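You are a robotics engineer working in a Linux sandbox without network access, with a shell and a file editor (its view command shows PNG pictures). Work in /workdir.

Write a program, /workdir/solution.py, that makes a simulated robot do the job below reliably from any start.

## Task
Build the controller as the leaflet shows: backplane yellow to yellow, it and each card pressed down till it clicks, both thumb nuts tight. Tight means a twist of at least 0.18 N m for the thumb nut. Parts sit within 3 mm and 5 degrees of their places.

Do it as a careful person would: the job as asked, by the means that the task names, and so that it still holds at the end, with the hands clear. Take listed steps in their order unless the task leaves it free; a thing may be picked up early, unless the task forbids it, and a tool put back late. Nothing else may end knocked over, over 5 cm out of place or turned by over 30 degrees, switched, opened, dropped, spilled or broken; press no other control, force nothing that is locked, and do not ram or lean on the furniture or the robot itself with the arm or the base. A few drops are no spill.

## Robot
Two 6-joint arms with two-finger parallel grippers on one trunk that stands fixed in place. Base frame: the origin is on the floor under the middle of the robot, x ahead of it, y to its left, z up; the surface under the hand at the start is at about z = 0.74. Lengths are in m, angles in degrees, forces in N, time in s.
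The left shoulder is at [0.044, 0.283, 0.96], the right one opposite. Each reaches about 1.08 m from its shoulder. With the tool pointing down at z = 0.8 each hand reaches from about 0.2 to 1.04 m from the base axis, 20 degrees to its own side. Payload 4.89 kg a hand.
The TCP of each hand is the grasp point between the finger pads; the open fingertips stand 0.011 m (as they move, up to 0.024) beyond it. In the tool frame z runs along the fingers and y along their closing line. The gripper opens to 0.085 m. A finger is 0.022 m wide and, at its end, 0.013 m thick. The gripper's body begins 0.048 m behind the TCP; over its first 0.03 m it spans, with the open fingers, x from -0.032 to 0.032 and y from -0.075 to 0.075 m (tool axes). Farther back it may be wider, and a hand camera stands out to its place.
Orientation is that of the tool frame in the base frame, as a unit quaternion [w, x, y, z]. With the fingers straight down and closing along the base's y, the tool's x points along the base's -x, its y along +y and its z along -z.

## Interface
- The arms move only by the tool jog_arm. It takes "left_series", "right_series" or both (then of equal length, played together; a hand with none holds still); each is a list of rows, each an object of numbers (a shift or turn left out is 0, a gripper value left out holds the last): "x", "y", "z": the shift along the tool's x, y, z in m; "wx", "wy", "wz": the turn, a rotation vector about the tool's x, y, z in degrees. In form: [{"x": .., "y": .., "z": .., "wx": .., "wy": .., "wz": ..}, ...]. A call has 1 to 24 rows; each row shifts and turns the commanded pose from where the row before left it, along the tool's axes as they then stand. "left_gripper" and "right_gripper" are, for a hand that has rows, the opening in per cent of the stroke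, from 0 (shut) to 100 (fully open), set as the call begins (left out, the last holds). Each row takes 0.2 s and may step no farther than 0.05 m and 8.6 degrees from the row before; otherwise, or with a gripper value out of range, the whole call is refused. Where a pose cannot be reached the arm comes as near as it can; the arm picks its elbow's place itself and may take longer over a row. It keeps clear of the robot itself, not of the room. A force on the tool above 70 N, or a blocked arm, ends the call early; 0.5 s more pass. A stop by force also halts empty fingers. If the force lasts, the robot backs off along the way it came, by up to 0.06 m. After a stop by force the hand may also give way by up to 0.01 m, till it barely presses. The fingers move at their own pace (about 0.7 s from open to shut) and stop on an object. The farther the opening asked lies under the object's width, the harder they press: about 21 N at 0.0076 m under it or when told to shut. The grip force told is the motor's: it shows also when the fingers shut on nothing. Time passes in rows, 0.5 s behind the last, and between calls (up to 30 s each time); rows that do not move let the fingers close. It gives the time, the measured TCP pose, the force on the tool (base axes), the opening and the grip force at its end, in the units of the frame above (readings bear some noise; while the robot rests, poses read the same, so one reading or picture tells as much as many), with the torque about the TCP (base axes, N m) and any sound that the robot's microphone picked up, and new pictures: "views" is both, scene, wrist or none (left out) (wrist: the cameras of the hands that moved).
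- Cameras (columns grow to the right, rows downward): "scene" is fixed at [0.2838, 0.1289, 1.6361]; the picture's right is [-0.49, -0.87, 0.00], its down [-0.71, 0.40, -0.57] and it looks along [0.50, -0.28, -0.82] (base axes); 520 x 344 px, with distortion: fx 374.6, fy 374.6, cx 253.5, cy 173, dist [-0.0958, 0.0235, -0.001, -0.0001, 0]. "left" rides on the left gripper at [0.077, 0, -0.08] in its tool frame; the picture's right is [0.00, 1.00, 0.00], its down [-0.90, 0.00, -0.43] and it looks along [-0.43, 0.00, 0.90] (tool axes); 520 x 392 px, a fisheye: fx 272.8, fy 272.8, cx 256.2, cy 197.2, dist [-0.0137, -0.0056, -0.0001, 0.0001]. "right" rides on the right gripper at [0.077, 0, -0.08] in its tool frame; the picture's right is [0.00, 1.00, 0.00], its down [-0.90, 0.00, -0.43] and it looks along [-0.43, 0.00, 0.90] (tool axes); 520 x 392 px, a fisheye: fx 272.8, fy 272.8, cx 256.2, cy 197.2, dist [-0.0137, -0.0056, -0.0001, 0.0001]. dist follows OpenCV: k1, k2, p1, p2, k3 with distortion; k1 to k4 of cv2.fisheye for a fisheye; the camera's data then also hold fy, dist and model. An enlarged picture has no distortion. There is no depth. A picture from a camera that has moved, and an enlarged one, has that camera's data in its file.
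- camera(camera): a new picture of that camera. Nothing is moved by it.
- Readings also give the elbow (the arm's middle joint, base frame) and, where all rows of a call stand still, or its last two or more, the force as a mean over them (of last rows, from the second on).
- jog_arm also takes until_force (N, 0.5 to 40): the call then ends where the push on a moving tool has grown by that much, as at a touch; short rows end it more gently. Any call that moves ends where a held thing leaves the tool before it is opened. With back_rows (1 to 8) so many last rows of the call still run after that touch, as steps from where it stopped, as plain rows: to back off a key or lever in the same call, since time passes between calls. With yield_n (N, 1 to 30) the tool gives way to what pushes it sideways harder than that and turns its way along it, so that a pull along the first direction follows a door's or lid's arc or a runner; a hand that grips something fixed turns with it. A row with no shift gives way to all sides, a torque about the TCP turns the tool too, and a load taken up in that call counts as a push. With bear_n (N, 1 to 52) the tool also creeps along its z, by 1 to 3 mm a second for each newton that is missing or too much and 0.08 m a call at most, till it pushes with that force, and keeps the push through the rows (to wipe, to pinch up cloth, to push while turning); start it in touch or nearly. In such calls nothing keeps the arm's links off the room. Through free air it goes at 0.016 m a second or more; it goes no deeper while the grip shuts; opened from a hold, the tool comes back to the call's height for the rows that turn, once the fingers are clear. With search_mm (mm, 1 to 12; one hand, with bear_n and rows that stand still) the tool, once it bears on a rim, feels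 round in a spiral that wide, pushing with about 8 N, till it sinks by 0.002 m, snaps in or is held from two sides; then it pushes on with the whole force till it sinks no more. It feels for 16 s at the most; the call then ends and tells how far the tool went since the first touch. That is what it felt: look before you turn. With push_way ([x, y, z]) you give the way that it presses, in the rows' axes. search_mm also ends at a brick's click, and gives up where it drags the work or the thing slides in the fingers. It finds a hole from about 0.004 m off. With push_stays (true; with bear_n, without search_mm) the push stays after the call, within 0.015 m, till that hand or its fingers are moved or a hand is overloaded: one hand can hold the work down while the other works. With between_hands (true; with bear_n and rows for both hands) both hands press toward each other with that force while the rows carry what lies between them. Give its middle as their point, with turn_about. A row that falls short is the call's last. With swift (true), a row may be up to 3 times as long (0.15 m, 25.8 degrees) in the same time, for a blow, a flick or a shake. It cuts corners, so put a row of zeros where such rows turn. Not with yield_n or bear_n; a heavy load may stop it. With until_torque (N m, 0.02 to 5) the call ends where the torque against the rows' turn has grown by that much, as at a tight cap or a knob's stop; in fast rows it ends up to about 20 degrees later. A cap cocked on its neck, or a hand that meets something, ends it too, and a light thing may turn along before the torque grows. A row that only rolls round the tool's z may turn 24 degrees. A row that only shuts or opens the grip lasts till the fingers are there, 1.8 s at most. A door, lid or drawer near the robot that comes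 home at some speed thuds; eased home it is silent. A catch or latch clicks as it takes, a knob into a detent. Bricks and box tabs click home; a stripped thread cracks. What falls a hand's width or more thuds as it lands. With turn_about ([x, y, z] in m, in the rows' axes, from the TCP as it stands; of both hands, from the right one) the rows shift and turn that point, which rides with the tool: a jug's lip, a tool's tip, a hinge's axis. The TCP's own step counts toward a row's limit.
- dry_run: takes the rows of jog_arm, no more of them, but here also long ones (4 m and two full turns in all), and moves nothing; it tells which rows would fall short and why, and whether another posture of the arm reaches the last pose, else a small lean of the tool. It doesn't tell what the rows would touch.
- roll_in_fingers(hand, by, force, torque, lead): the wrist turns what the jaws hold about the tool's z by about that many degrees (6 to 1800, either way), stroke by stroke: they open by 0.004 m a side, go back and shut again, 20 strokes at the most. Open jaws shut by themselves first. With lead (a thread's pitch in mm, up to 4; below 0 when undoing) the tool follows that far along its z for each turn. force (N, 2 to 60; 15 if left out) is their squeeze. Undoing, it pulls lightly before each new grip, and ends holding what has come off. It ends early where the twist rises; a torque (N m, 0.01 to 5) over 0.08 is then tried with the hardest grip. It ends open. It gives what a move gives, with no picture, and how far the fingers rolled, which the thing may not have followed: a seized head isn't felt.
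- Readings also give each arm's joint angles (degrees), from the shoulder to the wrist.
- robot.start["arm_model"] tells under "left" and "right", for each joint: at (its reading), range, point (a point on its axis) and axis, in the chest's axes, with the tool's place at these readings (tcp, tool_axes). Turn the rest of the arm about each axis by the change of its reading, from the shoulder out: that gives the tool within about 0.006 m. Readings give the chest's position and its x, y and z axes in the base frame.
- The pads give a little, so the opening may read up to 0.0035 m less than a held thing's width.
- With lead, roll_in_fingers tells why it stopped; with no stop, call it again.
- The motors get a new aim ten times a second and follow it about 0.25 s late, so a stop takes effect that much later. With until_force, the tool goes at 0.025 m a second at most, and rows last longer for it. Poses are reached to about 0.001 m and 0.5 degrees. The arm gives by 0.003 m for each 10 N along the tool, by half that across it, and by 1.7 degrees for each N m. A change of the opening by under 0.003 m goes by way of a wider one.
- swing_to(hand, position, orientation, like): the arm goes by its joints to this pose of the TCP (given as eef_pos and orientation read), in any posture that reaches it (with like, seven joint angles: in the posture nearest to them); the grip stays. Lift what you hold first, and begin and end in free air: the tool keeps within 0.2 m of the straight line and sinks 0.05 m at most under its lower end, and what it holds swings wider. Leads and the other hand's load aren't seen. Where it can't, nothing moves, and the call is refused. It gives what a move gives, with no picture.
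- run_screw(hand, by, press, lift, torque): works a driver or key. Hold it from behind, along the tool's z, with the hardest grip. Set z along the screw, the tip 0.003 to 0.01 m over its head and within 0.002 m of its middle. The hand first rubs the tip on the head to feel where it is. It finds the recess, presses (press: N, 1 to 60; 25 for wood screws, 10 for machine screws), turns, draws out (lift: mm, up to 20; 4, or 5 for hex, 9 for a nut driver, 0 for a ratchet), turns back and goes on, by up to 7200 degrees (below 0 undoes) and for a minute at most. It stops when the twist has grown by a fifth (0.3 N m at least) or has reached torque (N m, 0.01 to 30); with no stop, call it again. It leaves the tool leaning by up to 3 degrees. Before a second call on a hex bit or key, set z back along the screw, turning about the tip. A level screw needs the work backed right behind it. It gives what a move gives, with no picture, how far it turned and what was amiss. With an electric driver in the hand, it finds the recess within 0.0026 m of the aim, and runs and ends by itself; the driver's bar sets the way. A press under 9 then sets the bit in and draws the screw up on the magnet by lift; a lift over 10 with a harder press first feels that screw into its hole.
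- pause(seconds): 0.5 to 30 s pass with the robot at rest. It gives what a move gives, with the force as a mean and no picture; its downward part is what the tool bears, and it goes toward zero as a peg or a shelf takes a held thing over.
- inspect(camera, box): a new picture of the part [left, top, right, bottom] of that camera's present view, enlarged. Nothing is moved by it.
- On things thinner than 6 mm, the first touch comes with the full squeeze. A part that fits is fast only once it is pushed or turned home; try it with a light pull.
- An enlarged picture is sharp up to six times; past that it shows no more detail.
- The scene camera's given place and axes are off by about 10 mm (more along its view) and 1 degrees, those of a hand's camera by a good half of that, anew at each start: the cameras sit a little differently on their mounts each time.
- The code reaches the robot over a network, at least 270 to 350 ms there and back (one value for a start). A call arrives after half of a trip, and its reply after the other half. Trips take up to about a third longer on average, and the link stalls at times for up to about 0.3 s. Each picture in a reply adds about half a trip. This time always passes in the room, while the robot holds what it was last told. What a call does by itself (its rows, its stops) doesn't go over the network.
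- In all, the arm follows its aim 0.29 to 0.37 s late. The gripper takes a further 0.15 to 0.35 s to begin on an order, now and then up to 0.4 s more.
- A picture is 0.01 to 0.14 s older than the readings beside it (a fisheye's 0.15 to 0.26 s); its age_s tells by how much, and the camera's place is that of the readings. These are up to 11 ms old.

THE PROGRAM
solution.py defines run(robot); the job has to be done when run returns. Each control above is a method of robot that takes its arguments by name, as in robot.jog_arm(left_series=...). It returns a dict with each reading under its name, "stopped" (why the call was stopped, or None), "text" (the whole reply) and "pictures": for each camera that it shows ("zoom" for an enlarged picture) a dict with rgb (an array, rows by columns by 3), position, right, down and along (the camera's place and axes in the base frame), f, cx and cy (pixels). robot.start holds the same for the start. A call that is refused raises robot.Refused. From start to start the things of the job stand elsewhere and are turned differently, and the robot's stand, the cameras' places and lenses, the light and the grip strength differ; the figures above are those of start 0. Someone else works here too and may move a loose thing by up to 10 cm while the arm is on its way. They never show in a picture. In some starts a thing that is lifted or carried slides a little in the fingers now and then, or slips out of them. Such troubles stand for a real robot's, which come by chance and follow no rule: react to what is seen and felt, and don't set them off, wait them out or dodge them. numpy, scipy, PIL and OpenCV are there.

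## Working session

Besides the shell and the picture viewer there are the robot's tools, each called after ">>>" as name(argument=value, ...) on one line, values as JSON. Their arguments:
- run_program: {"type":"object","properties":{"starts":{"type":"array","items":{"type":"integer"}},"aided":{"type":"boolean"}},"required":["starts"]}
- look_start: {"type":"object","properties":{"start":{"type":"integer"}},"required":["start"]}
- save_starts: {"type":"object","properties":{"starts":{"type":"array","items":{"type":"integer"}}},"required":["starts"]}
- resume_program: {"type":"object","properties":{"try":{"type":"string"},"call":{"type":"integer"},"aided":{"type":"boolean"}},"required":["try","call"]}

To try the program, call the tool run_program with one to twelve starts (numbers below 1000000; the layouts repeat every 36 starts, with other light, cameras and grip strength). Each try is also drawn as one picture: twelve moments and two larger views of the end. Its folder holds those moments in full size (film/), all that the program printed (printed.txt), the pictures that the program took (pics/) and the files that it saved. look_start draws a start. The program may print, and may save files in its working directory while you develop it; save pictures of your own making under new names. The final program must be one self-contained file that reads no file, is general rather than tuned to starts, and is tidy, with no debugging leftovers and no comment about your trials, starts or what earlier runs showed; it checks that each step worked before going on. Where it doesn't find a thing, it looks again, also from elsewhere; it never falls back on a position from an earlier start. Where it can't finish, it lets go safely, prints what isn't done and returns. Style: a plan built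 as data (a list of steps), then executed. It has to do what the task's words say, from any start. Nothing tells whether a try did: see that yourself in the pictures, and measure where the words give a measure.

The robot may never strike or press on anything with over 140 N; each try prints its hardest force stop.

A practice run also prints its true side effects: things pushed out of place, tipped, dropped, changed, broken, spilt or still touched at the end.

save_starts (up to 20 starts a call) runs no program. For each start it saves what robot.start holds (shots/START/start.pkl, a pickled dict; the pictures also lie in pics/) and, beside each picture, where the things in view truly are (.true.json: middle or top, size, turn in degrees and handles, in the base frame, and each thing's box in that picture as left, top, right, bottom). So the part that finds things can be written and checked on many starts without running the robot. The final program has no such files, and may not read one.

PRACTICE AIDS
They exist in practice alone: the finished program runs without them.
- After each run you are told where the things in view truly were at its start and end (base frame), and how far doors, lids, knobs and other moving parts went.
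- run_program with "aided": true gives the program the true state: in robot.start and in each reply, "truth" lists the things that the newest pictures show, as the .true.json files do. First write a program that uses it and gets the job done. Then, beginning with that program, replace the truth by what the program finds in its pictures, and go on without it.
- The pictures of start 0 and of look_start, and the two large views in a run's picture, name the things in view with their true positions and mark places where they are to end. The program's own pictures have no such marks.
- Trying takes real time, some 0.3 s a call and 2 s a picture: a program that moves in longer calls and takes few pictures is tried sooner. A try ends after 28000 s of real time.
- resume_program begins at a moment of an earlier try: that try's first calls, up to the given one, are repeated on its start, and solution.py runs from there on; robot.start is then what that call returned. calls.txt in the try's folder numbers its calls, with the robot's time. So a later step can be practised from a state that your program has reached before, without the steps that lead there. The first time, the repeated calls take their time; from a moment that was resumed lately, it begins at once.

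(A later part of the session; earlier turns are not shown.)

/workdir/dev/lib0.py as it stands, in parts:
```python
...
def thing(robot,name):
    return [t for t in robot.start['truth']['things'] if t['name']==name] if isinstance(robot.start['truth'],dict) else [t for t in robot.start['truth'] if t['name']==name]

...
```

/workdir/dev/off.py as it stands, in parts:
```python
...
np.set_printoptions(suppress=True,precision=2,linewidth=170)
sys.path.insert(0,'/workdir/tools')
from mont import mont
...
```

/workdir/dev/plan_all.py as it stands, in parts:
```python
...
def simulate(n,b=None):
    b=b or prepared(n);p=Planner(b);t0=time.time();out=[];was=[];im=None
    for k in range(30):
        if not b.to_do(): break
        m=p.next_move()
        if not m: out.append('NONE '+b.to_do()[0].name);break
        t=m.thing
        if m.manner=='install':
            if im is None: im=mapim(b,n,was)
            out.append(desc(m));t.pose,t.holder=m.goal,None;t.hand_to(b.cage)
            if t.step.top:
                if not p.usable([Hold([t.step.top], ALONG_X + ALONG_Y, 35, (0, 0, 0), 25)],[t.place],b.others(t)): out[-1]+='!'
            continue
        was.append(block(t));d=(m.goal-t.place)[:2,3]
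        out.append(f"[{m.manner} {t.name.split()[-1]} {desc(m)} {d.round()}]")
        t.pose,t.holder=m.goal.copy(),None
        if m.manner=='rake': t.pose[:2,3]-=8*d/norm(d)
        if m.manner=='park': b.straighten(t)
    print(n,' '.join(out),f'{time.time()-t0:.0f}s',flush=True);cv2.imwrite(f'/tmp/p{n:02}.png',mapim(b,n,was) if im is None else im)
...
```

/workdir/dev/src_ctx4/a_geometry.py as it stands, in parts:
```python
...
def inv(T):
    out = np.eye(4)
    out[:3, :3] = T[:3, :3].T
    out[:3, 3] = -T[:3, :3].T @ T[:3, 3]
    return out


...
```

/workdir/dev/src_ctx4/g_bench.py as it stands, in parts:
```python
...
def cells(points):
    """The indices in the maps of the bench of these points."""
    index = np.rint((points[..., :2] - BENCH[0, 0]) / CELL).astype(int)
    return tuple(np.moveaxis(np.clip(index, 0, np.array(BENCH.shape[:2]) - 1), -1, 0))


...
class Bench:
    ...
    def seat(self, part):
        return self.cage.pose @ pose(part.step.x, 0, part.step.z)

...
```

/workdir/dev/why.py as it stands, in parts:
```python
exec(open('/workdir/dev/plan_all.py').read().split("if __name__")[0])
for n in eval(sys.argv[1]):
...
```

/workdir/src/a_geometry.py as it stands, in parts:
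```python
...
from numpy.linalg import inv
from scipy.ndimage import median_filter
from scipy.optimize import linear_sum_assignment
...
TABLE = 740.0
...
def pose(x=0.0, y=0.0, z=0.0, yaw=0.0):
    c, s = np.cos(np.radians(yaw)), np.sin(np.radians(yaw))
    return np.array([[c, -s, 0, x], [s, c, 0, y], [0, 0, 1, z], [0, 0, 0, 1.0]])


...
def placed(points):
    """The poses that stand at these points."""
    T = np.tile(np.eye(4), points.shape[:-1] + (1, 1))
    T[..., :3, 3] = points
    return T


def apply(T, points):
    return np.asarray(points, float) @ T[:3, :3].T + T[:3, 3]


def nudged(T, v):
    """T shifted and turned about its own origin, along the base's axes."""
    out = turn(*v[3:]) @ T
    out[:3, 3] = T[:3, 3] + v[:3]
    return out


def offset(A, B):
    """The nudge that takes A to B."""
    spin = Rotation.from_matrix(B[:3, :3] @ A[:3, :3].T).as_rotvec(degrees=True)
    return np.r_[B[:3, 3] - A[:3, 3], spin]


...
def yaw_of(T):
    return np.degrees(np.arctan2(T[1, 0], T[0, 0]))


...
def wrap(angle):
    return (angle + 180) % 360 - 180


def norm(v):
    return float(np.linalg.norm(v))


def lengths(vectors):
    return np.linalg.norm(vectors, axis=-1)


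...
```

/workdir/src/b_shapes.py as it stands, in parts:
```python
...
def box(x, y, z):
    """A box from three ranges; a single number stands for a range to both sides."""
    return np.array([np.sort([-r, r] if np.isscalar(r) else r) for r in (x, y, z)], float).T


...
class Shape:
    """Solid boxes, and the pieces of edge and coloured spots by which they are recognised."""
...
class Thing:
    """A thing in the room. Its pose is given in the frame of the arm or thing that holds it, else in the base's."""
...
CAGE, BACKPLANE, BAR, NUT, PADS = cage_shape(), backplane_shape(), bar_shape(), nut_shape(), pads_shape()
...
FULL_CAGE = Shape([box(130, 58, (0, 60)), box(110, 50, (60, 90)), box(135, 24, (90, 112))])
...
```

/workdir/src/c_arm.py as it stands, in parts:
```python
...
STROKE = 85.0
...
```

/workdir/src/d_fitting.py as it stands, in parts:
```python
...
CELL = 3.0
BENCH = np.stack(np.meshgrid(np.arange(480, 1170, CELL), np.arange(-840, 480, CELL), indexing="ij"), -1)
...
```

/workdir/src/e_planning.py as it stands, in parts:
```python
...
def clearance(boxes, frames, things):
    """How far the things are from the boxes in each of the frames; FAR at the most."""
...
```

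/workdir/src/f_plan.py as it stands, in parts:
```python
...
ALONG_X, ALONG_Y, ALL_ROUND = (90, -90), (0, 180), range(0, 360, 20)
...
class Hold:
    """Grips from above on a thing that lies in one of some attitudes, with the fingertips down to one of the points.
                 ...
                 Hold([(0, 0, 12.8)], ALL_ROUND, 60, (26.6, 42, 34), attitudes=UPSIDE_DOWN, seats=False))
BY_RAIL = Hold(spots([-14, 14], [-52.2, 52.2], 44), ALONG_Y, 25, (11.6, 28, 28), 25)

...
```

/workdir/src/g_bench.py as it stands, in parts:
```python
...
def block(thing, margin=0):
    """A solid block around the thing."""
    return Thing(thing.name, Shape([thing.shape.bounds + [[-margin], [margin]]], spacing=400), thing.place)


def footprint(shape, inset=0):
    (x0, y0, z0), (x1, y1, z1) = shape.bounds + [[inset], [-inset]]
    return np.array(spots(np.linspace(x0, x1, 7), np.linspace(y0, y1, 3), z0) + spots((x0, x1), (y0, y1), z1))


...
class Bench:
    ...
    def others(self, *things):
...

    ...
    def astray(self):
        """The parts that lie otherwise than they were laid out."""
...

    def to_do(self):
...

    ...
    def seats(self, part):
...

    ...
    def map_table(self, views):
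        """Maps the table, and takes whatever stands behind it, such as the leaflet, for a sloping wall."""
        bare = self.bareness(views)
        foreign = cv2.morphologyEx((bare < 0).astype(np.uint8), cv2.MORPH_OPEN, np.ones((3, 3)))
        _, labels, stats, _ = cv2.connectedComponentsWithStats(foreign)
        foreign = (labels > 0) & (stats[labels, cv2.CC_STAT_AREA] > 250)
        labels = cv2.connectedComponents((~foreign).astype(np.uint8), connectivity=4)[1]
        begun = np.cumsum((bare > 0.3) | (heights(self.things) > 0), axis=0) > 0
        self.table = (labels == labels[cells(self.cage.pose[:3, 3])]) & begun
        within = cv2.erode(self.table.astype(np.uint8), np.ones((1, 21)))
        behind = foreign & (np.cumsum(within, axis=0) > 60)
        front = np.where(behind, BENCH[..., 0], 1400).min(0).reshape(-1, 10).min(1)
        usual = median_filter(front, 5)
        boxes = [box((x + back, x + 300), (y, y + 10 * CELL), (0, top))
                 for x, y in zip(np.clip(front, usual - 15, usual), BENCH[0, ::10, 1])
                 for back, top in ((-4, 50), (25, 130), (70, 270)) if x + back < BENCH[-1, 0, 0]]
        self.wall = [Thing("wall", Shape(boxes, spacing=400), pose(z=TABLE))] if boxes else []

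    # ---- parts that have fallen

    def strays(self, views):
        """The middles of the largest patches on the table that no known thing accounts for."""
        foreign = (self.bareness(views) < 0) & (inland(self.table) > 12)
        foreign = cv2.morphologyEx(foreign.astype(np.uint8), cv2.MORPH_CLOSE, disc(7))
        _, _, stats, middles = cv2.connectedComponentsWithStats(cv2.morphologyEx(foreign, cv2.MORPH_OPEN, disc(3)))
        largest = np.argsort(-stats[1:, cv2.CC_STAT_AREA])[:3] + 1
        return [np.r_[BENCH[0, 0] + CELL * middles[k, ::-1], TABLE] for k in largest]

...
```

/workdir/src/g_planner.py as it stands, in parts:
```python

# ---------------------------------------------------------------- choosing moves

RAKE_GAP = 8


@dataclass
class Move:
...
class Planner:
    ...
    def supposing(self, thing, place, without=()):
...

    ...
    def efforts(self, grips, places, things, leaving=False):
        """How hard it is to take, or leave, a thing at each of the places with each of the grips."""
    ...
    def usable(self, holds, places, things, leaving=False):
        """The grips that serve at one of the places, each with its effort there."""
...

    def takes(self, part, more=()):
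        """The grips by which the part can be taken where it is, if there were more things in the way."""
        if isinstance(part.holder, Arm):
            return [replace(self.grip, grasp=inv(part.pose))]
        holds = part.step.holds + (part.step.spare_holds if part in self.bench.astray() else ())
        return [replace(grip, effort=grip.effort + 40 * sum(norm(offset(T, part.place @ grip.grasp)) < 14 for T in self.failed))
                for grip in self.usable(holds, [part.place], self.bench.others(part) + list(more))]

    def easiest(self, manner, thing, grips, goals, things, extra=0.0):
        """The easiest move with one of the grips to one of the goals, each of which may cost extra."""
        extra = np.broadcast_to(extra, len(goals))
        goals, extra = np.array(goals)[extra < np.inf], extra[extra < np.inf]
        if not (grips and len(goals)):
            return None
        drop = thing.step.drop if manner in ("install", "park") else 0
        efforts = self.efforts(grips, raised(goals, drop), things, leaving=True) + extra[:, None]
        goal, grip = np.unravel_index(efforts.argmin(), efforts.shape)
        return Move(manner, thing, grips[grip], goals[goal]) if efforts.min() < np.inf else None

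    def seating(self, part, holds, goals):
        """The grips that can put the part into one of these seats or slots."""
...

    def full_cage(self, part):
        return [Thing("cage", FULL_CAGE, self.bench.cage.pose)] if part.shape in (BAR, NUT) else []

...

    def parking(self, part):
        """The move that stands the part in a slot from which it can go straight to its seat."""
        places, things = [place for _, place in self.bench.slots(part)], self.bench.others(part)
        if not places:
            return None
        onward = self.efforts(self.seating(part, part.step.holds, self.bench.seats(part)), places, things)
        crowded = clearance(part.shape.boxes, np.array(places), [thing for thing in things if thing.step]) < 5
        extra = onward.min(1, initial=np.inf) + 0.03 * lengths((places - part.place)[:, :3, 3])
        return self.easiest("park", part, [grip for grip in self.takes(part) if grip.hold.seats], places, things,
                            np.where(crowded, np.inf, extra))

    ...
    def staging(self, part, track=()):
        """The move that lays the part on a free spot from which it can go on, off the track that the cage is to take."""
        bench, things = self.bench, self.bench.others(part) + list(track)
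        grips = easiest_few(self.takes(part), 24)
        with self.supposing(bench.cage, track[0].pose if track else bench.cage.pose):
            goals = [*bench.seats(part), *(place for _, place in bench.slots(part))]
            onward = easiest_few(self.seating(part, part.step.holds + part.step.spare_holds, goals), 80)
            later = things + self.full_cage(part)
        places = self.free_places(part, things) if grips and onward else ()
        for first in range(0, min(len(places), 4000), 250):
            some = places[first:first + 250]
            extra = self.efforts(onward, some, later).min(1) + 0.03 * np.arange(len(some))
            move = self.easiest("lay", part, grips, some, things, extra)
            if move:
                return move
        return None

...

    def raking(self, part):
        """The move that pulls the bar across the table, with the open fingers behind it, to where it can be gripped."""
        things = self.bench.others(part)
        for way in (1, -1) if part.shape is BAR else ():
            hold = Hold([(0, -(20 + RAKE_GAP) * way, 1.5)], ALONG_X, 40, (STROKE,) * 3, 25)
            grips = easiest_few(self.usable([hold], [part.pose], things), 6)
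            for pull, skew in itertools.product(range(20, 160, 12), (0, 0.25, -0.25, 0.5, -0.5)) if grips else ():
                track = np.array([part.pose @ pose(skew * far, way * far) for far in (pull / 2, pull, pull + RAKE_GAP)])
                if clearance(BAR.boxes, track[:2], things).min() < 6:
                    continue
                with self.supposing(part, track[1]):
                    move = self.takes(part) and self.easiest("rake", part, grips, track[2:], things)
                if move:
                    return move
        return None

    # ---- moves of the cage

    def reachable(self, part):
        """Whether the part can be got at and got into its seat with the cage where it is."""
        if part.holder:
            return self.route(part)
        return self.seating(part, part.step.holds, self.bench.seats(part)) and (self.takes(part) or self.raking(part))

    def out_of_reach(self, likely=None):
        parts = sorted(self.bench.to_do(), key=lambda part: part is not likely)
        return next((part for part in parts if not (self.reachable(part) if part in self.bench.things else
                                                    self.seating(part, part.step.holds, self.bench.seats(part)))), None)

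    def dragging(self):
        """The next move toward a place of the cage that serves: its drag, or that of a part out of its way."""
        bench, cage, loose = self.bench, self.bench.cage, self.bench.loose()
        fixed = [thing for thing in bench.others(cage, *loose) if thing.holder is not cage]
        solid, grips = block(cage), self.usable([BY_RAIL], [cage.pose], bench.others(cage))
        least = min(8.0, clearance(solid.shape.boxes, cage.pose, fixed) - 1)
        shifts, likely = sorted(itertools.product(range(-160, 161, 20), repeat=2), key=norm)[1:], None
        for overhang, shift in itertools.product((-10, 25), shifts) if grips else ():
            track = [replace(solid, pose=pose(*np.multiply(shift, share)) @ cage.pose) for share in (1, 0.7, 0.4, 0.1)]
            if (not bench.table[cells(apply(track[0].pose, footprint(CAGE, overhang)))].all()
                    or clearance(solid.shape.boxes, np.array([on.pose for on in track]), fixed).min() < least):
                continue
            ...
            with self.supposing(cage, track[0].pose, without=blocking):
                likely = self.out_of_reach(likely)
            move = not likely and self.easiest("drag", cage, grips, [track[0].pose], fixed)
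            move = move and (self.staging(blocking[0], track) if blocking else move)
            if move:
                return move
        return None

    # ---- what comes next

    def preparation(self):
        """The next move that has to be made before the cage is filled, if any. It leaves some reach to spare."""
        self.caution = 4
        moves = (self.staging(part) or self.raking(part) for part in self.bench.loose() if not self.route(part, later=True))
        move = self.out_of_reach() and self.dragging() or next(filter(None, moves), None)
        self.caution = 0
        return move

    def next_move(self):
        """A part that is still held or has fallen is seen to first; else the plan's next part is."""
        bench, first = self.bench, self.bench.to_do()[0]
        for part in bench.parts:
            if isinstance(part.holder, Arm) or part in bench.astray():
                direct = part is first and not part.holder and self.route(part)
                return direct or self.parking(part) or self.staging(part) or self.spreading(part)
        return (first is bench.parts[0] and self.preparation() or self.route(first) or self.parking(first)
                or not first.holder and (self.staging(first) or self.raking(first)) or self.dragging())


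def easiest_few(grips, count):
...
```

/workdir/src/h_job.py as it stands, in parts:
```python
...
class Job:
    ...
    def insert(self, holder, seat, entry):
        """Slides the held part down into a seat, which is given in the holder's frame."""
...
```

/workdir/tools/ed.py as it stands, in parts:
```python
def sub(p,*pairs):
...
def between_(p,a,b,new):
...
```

```bash
cd /workdir; python3 - <<'E'
import sys;sys.path.insert(0,'/workdir/tools')
from ed import *
between_('src/g_bench.py',"        front = np.where(behind","\n    # ---- parts that have fallen",'''        front = np.where(behind, BENCH[..., 0], 1400).min(0)
        usual = median_filter(front, 41)
        front, boxes = minimum_filter(np.clip(front, usual - 12, usual), 5) // 8 * 8, []
        for x, columns in itertools.groupby(zip(front, BENCH[0, :, 1]), lambda column: column[0]):
            ys = [y for _, y in columns]
            boxes += [box((x + back, x + 300), (ys[0] - CELL / 2, ys[-1] + CELL / 2), (0, top))
                      for back, top in ((0, 25), (14, 55), (30, 90), (48, 135), (72, 270)) if x + back < BENCH[-1, 0, 0]]
        self.wall = [Thing("wall", Shape(boxes, spacing=400), pose(z=TABLE))] if boxes else []
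''')
sub('src/a_geometry.py',("import median_filter","import median_filter, minimum_filter"))
between_('src/g_planner.py',"    def takes(","    def easiest(",'''    def takes(self, part, things=None):
        """The grips by which the part can be taken where it is. One that has failed counts as harder."""
        if isinstance(part.holder, Arm):
            return [replace(self.grip, grasp=inv(part.pose))]
        holds = part.step.holds + (part.step.spare_holds if part in self.bench.astray() else ())
        return [replace(grip, effort=grip.effort + 40 * sum(norm(offset(T, part.place @ grip.grasp)) < 14 for T in self.failed))
                for grip in self.usable(holds, [part.place], things or self.bench.others(part))]

''')
between_('src/g_planner.py',"    def full_cage(","    def parking(",'''    def later(self, part):
        """The things that will be around when the part's turn comes."""
        bench, earlier = self.bench, self.bench.parts[:self.bench.parts.index(part)]
        return bench.others(part, *earlier) + [Thing("cage", FULL_CAGE, bench.cage.pose)] if part.shape in (
            BAR, NUT) else bench.others(part)

    # ---- moves of a part

    def route(self, part, things=None):
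        """The move that takes the part straight to its seat."""
        grips = [grip for grip in self.takes(part, things) if grip.hold.seats]
        return self.easiest("install", part, grips, self.bench.seats(part), self.bench.others(part))

''')
sub('src/g_planner.py',("later = things + self.full_cage(part)","later = self.later(part)"))
between_('src/g_planner.py',"    def raking(","    # ---- what comes next",'''    def raking(self, part):
        """The move that pulls the bar across the table, with the open fingers behind it, to where it can be gripped."""
        things, holds = self.bench.others(part), [grip for hold in part.step.holds for grip in hold.grips]
        for way, hold in BEHIND_BAR.items() if part.shape is BAR else ():
            grips = easiest_few(self.usable([hold], [part.pose], things), 6)
            pulls = np.array([(skew * far, way * far, 0) for far in range(20, 160, 12) for skew in (0, 0.2, -0.2, 0.4, -0.4)])
            ends, free = part.pose @ placed(pulls), clearance(BAR.boxes, part.pose @ placed(pulls * [[[0.5]], [[1]]]), things)
            if grips:
                extra = self.efforts(holds, ends, things).min(1) + 0.1 * lengths(pulls) + 0.2 * np.abs(pulls[:, 0])
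                move = self.easiest("rake", part, grips, ends @ pose(y=way * RAKE_GAP), things,
                                    np.where(free.min(0) > 6, extra, np.inf))
                if move:
                    return move
        return None

    # ---- moves of the cage

    def reachable(self, part):
        """Whether the part can be got at, now or in its turn, and got into its seat with the cage where it is."""
        if part.holder:
            return self.route(part)
        return self.seating(part, part.step.holds, self.bench.seats(part)) and (
            part not in self.bench.things or self.takes(part) or self.takes(part, self.later(part)) or self.raking(part))

    def out_of_reach(self, likely=None):
        parts = sorted(self.bench.to_do(), key=lambda part: part is not likely)
        return next((part for part in parts if not self.reachable(part)), None)

    def dragging(self):
        """The next move toward a place of the cage that serves: its drag, or that of a part out of its way."""
        bench, cage, loose = self.bench, self.bench.cage, self.bench.loose()
        fixed = [thing for thing in bench.others(cage, *loose) if thing.holder is not cage]
        solid, grips = block(cage), self.usable([BY_RAIL], [cage.pose], bench.others(cage))
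        least, likely = min(8.0, clearance(solid.shape.boxes, cage.pose, fixed) - 1), None
        shifts = itertools.product(range(-160, 161, 20), range(-160, 161, 20), [0], [0], [0], (0, 25, -25, 50, -50))
        shifts = sorted(shifts, key=lambda shift: norm(shift[:2]) + 4 * abs(shift[5]))[1:]
        for overhang, shift in itertools.product((-10, 25), np.array(shifts)) if grips else ():
            places = np.array([nudged(cage.pose, shift * share) for share in (1, 0.75, 0.5, 0.25, 0.1)])
            if (not bench.table[cells(apply(places[0], footprint(CAGE, overhang)))].all()
                    or clearance(solid.shape.boxes, places, fixed).min() < least):
                continue
            track = [replace(solid, pose=place) for place in places]
            blocking = [part for part in loose if clearance(part.shape.boxes, part.pose, track)
                        < min(18, clearance(part.shape.boxes, part.pose, [solid]) - 1)]
            with self.supposing(cage, places[0], without=blocking):
                likely = self.out_of_reach(likely)
            move = not likely and self.easiest("drag", cage, grips, places[:1], fixed)
            move = move and all(map(self.takes, blocking)) and (self.staging(blocking[0], track) if blocking else move)
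            if move:
                return move
        return None

''')
between_('src/g_planner.py',"    def preparation(","    def next_move(",'''    def preparation(self):
        """The next move that has to be made before the cage is filled, if any. If it can, it leaves reach to spare."""
        for self.caution in (4, 0):
            if self.out_of_reach():
                move = self.dragging()
            else:
                awkward = [part for part in self.bench.loose() if not self.route(part, self.later(part))]
                move = next(filter(None, (self.staging(part) or self.raking(part) for part in awkward)), None)
            if move or not self.out_of_reach():
                break
        self.caution = 0
        return move

''')
sub('src/g_planner.py',("RAKE_GAP = 8\n\n\n",""),("# ---------------------------------------------------------------- choosing moves\n\n\n","# ---------------------------------------------------------------- choosing moves\n\n"))
sub('src/f_plan.py',("BY_RAIL =","RAKE_GAP = 8\nBEHIND_BAR = {way: Hold([(0, -(20 + RAKE_GAP) * way, 1.5)], ALONG_X, 45, (STROKE,) * 3, 25) for way in (1, -1)}\nBY_RAIL ="))
sub('dev/plan_all.py',('''{d.round()}]")''','''{d.round()}{' turn %.0f'%wrap(yaw_of(m.goal)-yaw_of(t.pose)) if m.manner=='drag' else ''}]")'''))
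E
sed -n 1,12p src/g_planner.py
export OMP_NUM_THREADS=1; (for n in 2 10 14 18 19 35; do timeout 200 python3 dev/plan_all.py "[$n]" || echo $n timeout; done > /tmp/a.txt 2>&1 &  for n in 20 30 34 13 32 8; do timeout 200 python3 dev/plan_all.py "[$n]" || echo $n timeout; done > /tmp/b.txt 2>&1; wait); cat /tmp/a.txt /tmp/b.txt
```

```text
# ---------------------------------------------------------------- choosing moves

RAKE_GAP = 8


@dataclass
class Move:
    """Takes a thing to a goal: to "install" it, "park" it in a slot, "lay" it down, "drag" it or "rake" it."""
    manner: str
    thing: Thing
2 [lay bar r [  21. -442.]] [drag cage r [-120.  -80.]] [lay nut l15 [  15. -241.]] [lay nut l10 [-158. -102.]] r r30 l25 r15 l20 l20 l20 r5 r10 r r r 116s
Traceback (most recent call last):
  File "/workdir/dev/plan_all.py", line 34, in <module>
    for n in eval(sys.argv[1]): simulate(n)
                                ~~~~~~~~^^^
  File "/workdir/dev/plan_all.py", line 18, in simulate
    m=p.next_move()
  File "/workdir/src/g_planner.py", line 216, in next_move
    return (first is bench.parts[0] and self.preparation() or self.route(first) or self.parking(first)
                                        ~~~~~~~~~~~~~~~~^^
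  File "/workdir/src/g_planner.py", line 199, in preparation
    if self.out_of_reach():
       ~~~~~~~~~~~~~~~~~^^
  File "/workdir/src/g_planner.py", line 168, in out_of_reach
    return next((part for part in parts if not self.reachable(part)), None)
  File "/workdir/src/g_planner.py", line 168, in <genexpr>
    return next((part for part in parts if not self.reachable(part)), None)
                                               ~~~~~~~~~~~~~~^^^^^^
  File "/workdir/src/g_planner.py", line 164, in reachable
    part not in self.bench.things or self.takes(part) or self.takes(part, self.later(part)) or self.raking(part))
                                                                                               ~~~~~~~~~~~^^^^^^
  File "/workdir/src/g_planner.py", line 145, in raking
    for way, hold in BEHIND_BAR.items() if part.shape is BAR else ():
                     ^^^^^^^^^^
NameError: name 'BEHIND_BAR' is not defined
10 timeout
Traceback (most recent call last):
  File "/workdir/dev/plan_all.py", line 34, in <module>
    for n in eval(sys.argv[1]): simulate(n)
                                ~~~~~~~~^^^
  File "/workdir/dev/plan_all.py", line 18, in simulate
    m=p.next_move()
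  File "/workdir/src/g_planner.py", line 216, in next_move
    return (first is bench.parts[0] and self.preparation() or self.route(first) or self.parking(first)
                                        ~~~~~~~~~~~~~~~~^^
  File "/workdir/src/g_planner.py", line 199, in preparation
    if self.out_of_reach():
       ~~~~~~~~~~~~~~~~~^^
  File "/workdir/src/g_planner.py", line 168, in out_of_reach
    return next((part for part in parts if not self.reachable(part)), None)
  File "/workdir/src/g_planner.py", line 168, in <genexpr>
    return next((part for part in parts if not self.reachable(part)), None)
                                               ~~~~~~~~~~~~~~^^^^^^
  File "/workdir/src/g_planner.py", line 164, in reachable
    part not in self.bench.things or self.takes(part) or self.takes(part, self.later(part)) or self.raking(part))
                                                                                               ~~~~~~~~~~~^^^^^^
  File "/workdir/src/g_planner.py", line 145, in raking
    for way, hold in BEHIND_BAR.items() if part.shape is BAR else ():
                     ^^^^^^^^^^
NameError: name 'BEHIND_BAR' is not defined
14 timeout
18 timeout
Traceback (most recent call last):
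  File "/workdir/dev/plan_all.py", line 34, in <module>
    for n in eval(sys.argv[1]): simulate(n)
                                ~~~~~~~~^^^
  File "/workdir/dev/plan_all.py", line 18, in simulate
    m=p.next_move()
  File "/workdir/src/g_planner.py", line 216, in next_move
    return (first is bench.parts[0] and self.preparation() or self.route(first) or self.parking(first)
                                        ~~~~~~~~~~~~~~~~^^
  File "/workdir/src/g_planner.py", line 199, in preparation
    if self.out_of_reach():
       ~~~~~~~~~~~~~~~~~^^
  File "/workdir/src/g_planner.py", line 168, in out_of_reach
    return next((part for part in parts if not self.reachable(part)), None)
  File "/workdir/src/g_planner.py", line 168, in <genexpr>
    return next((part for part in parts if not self.reachable(part)), None)
                                               ~~~~~~~~~~~~~~^^^^^^
  File "/workdir/src/g_planner.py", line 164, in reachable
    part not in self.bench.things or self.takes(part) or self.takes(part, self.later(part)) or self.raking(part))
                                                                                               ~~~~~~~~~~~^^^^^^
  File "/workdir/src/g_planner.py", line 145, in raking
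    for way, hold in BEHIND_BAR.items() if part.shape is BAR else ():
                     ^^^^^^^^^^
NameError: name 'BEHIND_BAR' is not defined
19 timeout
Traceback (most recent call last):
  File "/workdir/dev/plan_all.py", line 34, in <module>
    for n in eval(sys.argv[1]): simulate(n)
                                ~~~~~~~~^^^
  File "/workdir/dev/plan_all.py", line 18, in simulate
    m=p.next_move()
  File "/workdir/src/g_planner.py", line 216, in next_move
    return (first is bench.parts[0] and self.preparation() or self.route(first) or self.parking(first)
                                        ~~~~~~~~~~~~~~~~^^
  File "/workdir/src/g_planner.py", line 199, in preparation
    if self.out_of_reach():
       ~~~~~~~~~~~~~~~~~^^
  File "/workdir/src/g_planner.py", line 168, in out_of_reach
    return next((part for part in parts if not self.reachable(part)), None)
  File "/workdir/src/g_planner.py", line 168, in <genexpr>
    return next((part for part in parts if not self.reachable(part)), None)
                                               ~~~~~~~~~~~~~~^^^^^^
  File "/workdir/src/g_planner.py", line 164, in reachable
    part not in self.bench.things or self.takes(part) or self.takes(part, self.later(part)) or self.raking(part))
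                                                                                               ~~~~~~~~~~~^^^^^^
  File "/workdir/src/g_planner.py", line 145, in raking
    for way, hold in BEHIND_BAR.items() if part.shape is BAR else ():
                     ^^^^^^^^^^
NameError: name 'BEHIND_BAR' is not defined
35 timeout
Traceback (most recent call last):
  File "/workdir/dev/plan_all.py", line 34, in <module>
    for n in eval(sys.argv[1]): simulate(n)
                                ~~~~~~~~^^^
  File "/workdir/dev/plan_all.py", line 18, in simulate
    m=p.next_move()
  File "/workdir/src/g_planner.py", line 216, in next_move
    return (first is bench.parts[0] and self.preparation() or self.route(first) or self.parking(first)
                                        ~~~~~~~~~~~~~~~~^^
  File "/workdir/src/g_planner.py", line 199, in preparation
    if self.out_of_reach():
       ~~~~~~~~~~~~~~~~~^^
  File "/workdir/src/g_planner.py", line 168, in out_of_reach
    return next((part for part in parts if not self.reachable(part)), None)
  File "/workdir/src/g_planner.py", line 168, in <genexpr>
    return next((part for part in parts if not self.reachable(part)), None)
                                               ~~~~~~~~~~~~~~^^^^^^
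  File "/workdir/src/g_planner.py", line 164, in reachable
    part not in self.bench.things or self.takes(part) or self.takes(part, self.later(part)) or self.raking(part))
                                                                                               ~~~~~~~~~~~^^^^^^
  File "/workdir/src/g_planner.py", line 145, in raking
    for way, hold in BEHIND_BAR.items() if part.shape is BAR else ():
                     ^^^^^^^^^^
NameError: name 'BEHIND_BAR' is not defined
20 timeout
Traceback (most recent call last):
  File "/workdir/dev/plan_all.py", line 34, in <module>
    for n in eval(sys.argv[1]): simulate(n)
                                ~~~~~~~~^^^
  File "/workdir/dev/plan_all.py", line 18, in simulate
    m=p.next_move()
  File "/workdir/src/g_planner.py", line 216, in next_move
    return (first is bench.parts[0] and self.preparation() or self.route(first) or self.parking(first)
                                        ~~~~~~~~~~~~~~~~^^
  File "/workdir/src/g_planner.py", line 199, in preparation
    if self.out_of_reach():
       ~~~~~~~~~~~~~~~~~^^
  File "/workdir/src/g_planner.py", line 168, in out_of_reach
    return next((part for part in parts if not self.reachable(part)), None)
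  File "/workdir/src/g_planner.py", line 168, in <genexpr>
    return next((part for part in parts if not self.reachable(part)), None)
                                               ~~~~~~~~~~~~~~^^^^^^
  File "/workdir/src/g_planner.py", line 164, in reachable
    part not in self.bench.things or self.takes(part) or self.takes(part, self.later(part)) or self.raking(part))
                                                                                               ~~~~~~~~~~~^^^^^^
  File "/workdir/src/g_planner.py", line 145, in raking
    for way, hold in BEHIND_BAR.items() if part.shape is BAR else ():
                     ^^^^^^^^^^
NameError: name 'BEHIND_BAR' is not defined
30 timeout
Traceback (most recent call last):
  File "/workdir/dev/plan_all.py", line 34, in <module>
    for n in eval(sys.argv[1]): simulate(n)
                                ~~~~~~~~^^^
  File "/workdir/dev/plan_all.py", line 18, in simulate
    m=p.next_move()
  File "/workdir/src/g_planner.py", line 216, in next_move
    return (first is bench.parts[0] and self.preparation() or self.route(first) or self.parking(first)
                                        ~~~~~~~~~~~~~~~~^^
  File "/workdir/src/g_planner.py", line 199, in preparation
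    if self.out_of_reach():
       ~~~~~~~~~~~~~~~~~^^
  File "/workdir/src/g_planner.py", line 168, in out_of_reach
    return next((part for part in parts if not self.reachable(part)), None)
  File "/workdir/src/g_planner.py", line 168, in <genexpr>
    return next((part for part in parts if not self.reachable(part)), None)
                                               ~~~~~~~~~~~~~~^^^^^^
  File "/workdir/src/g_planner.py", line 164, in reachable
    part not in self.bench.things or self.takes(part) or self.takes(part, self.later(part)) or self.raking(part))
                                                                                               ~~~~~~~~~~~^^^^^^
  File "/workdir/src/g_planner.py", line 145, in raking
    for way, hold in BEHIND_BAR.items() if part.shape is BAR else ():
                     ^^^^^^^^^^
NameError: name 'BEHIND_BAR' is not defined
34 timeout
Traceback (most recent call last):
  File "/workdir/dev/plan_all.py", line 34, in <module>
    for n in eval(sys.argv[1]): simulate(n)
                                ~~~~~~~~^^^
  File "/workdir/dev/plan_all.py", line 18, in simulate
    m=p.next_move()
  File "/workdir/src/g_planner.py", line 216, in next_move
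    return (first is bench.parts[0] and self.preparation() or self.route(first) or self.parking(first)
                                        ~~~~~~~~~~~~~~~~^^
  File "/workdir/src/g_planner.py", line 199, in preparation
    if self.out_of_reach():
       ~~~~~~~~~~~~~~~~~^^
  File "/workdir/src/g_planner.py", line 168, in out_of_reach
    return next((part for part in parts if not self.reachable(part)), None)
  File "/workdir/src/g_planner.py", line 168, in <genexpr>
    return next((part for part in parts if not self.reachable(part)), None)
                                               ~~~~~~~~~~~~~~^^^^^^
  File "/workdir/src/g_planner.py", line 164, in reachable
    part not in self.bench.things or self.takes(part) or self.takes(part, self.later(part)) or self.raking(part))
                                                                                               ~~~~~~~~~~~^^^^^^
  File "/workdir/src/g_planner.py", line 145, in raking
    for way, hold in BEHIND_BAR.items() if part.shape is BAR else ():
                     ^^^^^^^^^^
NameError: name 'BEHIND_BAR' is not defined
13 timeout
Traceback (most recent call last):
  File "/workdir/dev/plan_all.py", line 34, in <module>
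    for n in eval(sys.argv[1]): simulate(n)
                                ~~~~~~~~^^^
  File "/workdir/dev/plan_all.py", line 18, in simulate
    m=p.next_move()
  File "/workdir/src/g_planner.py", line 216, in next_move
    return (first is bench.parts[0] and self.preparation() or self.route(first) or self.parking(first)
                                        ~~~~~~~~~~~~~~~~^^
  File "/workdir/src/g_planner.py", line 199, in preparation
    if self.out_of_reach():
       ~~~~~~~~~~~~~~~~~^^
  File "/workdir/src/g_planner.py", line 168, in out_of_reach
    return next((part for part in parts if not self.reachable(part)), None)
  File "/workdir/src/g_planner.py", line 168, in <genexpr>
    return next((part for part in parts if not self.reachable(part)), None)
                                               ~~~~~~~~~~~~~~^^^^^^
  File "/workdir/src/g_planner.py", line 164, in reachable
    part not in self.bench.things or self.takes(part) or self.takes(part, self.later(part)) or self.raking(part))
                                                                                               ~~~~~~~~~~~^^^^^^
  File "/workdir/src/g_planner.py", line 145, in raking
    for way, hold in BEHIND_BAR.items() if part.shape is BAR else ():
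                     ^^^^^^^^^^
NameError: name 'BEHIND_BAR' is not defined
32 timeout
8 [lay bar r [ 148. -360.]] [drag cage r [-100.  -40.]] [lay nut l [ -99. -341.]] r r r20 r r r10 r5 r r r r r 19sTraceback (most recent call last):
  File "<stdin>", line 104, in <module>
  File "/workdir/tools/ed.py", line 4, in sub
    assert a in s,(p,a)
           ^^^^^^
AssertionError: ('/workdir/src/g_planner.py', '# ---------------------------------------------------------------- choosing moves\n\n\n')
```

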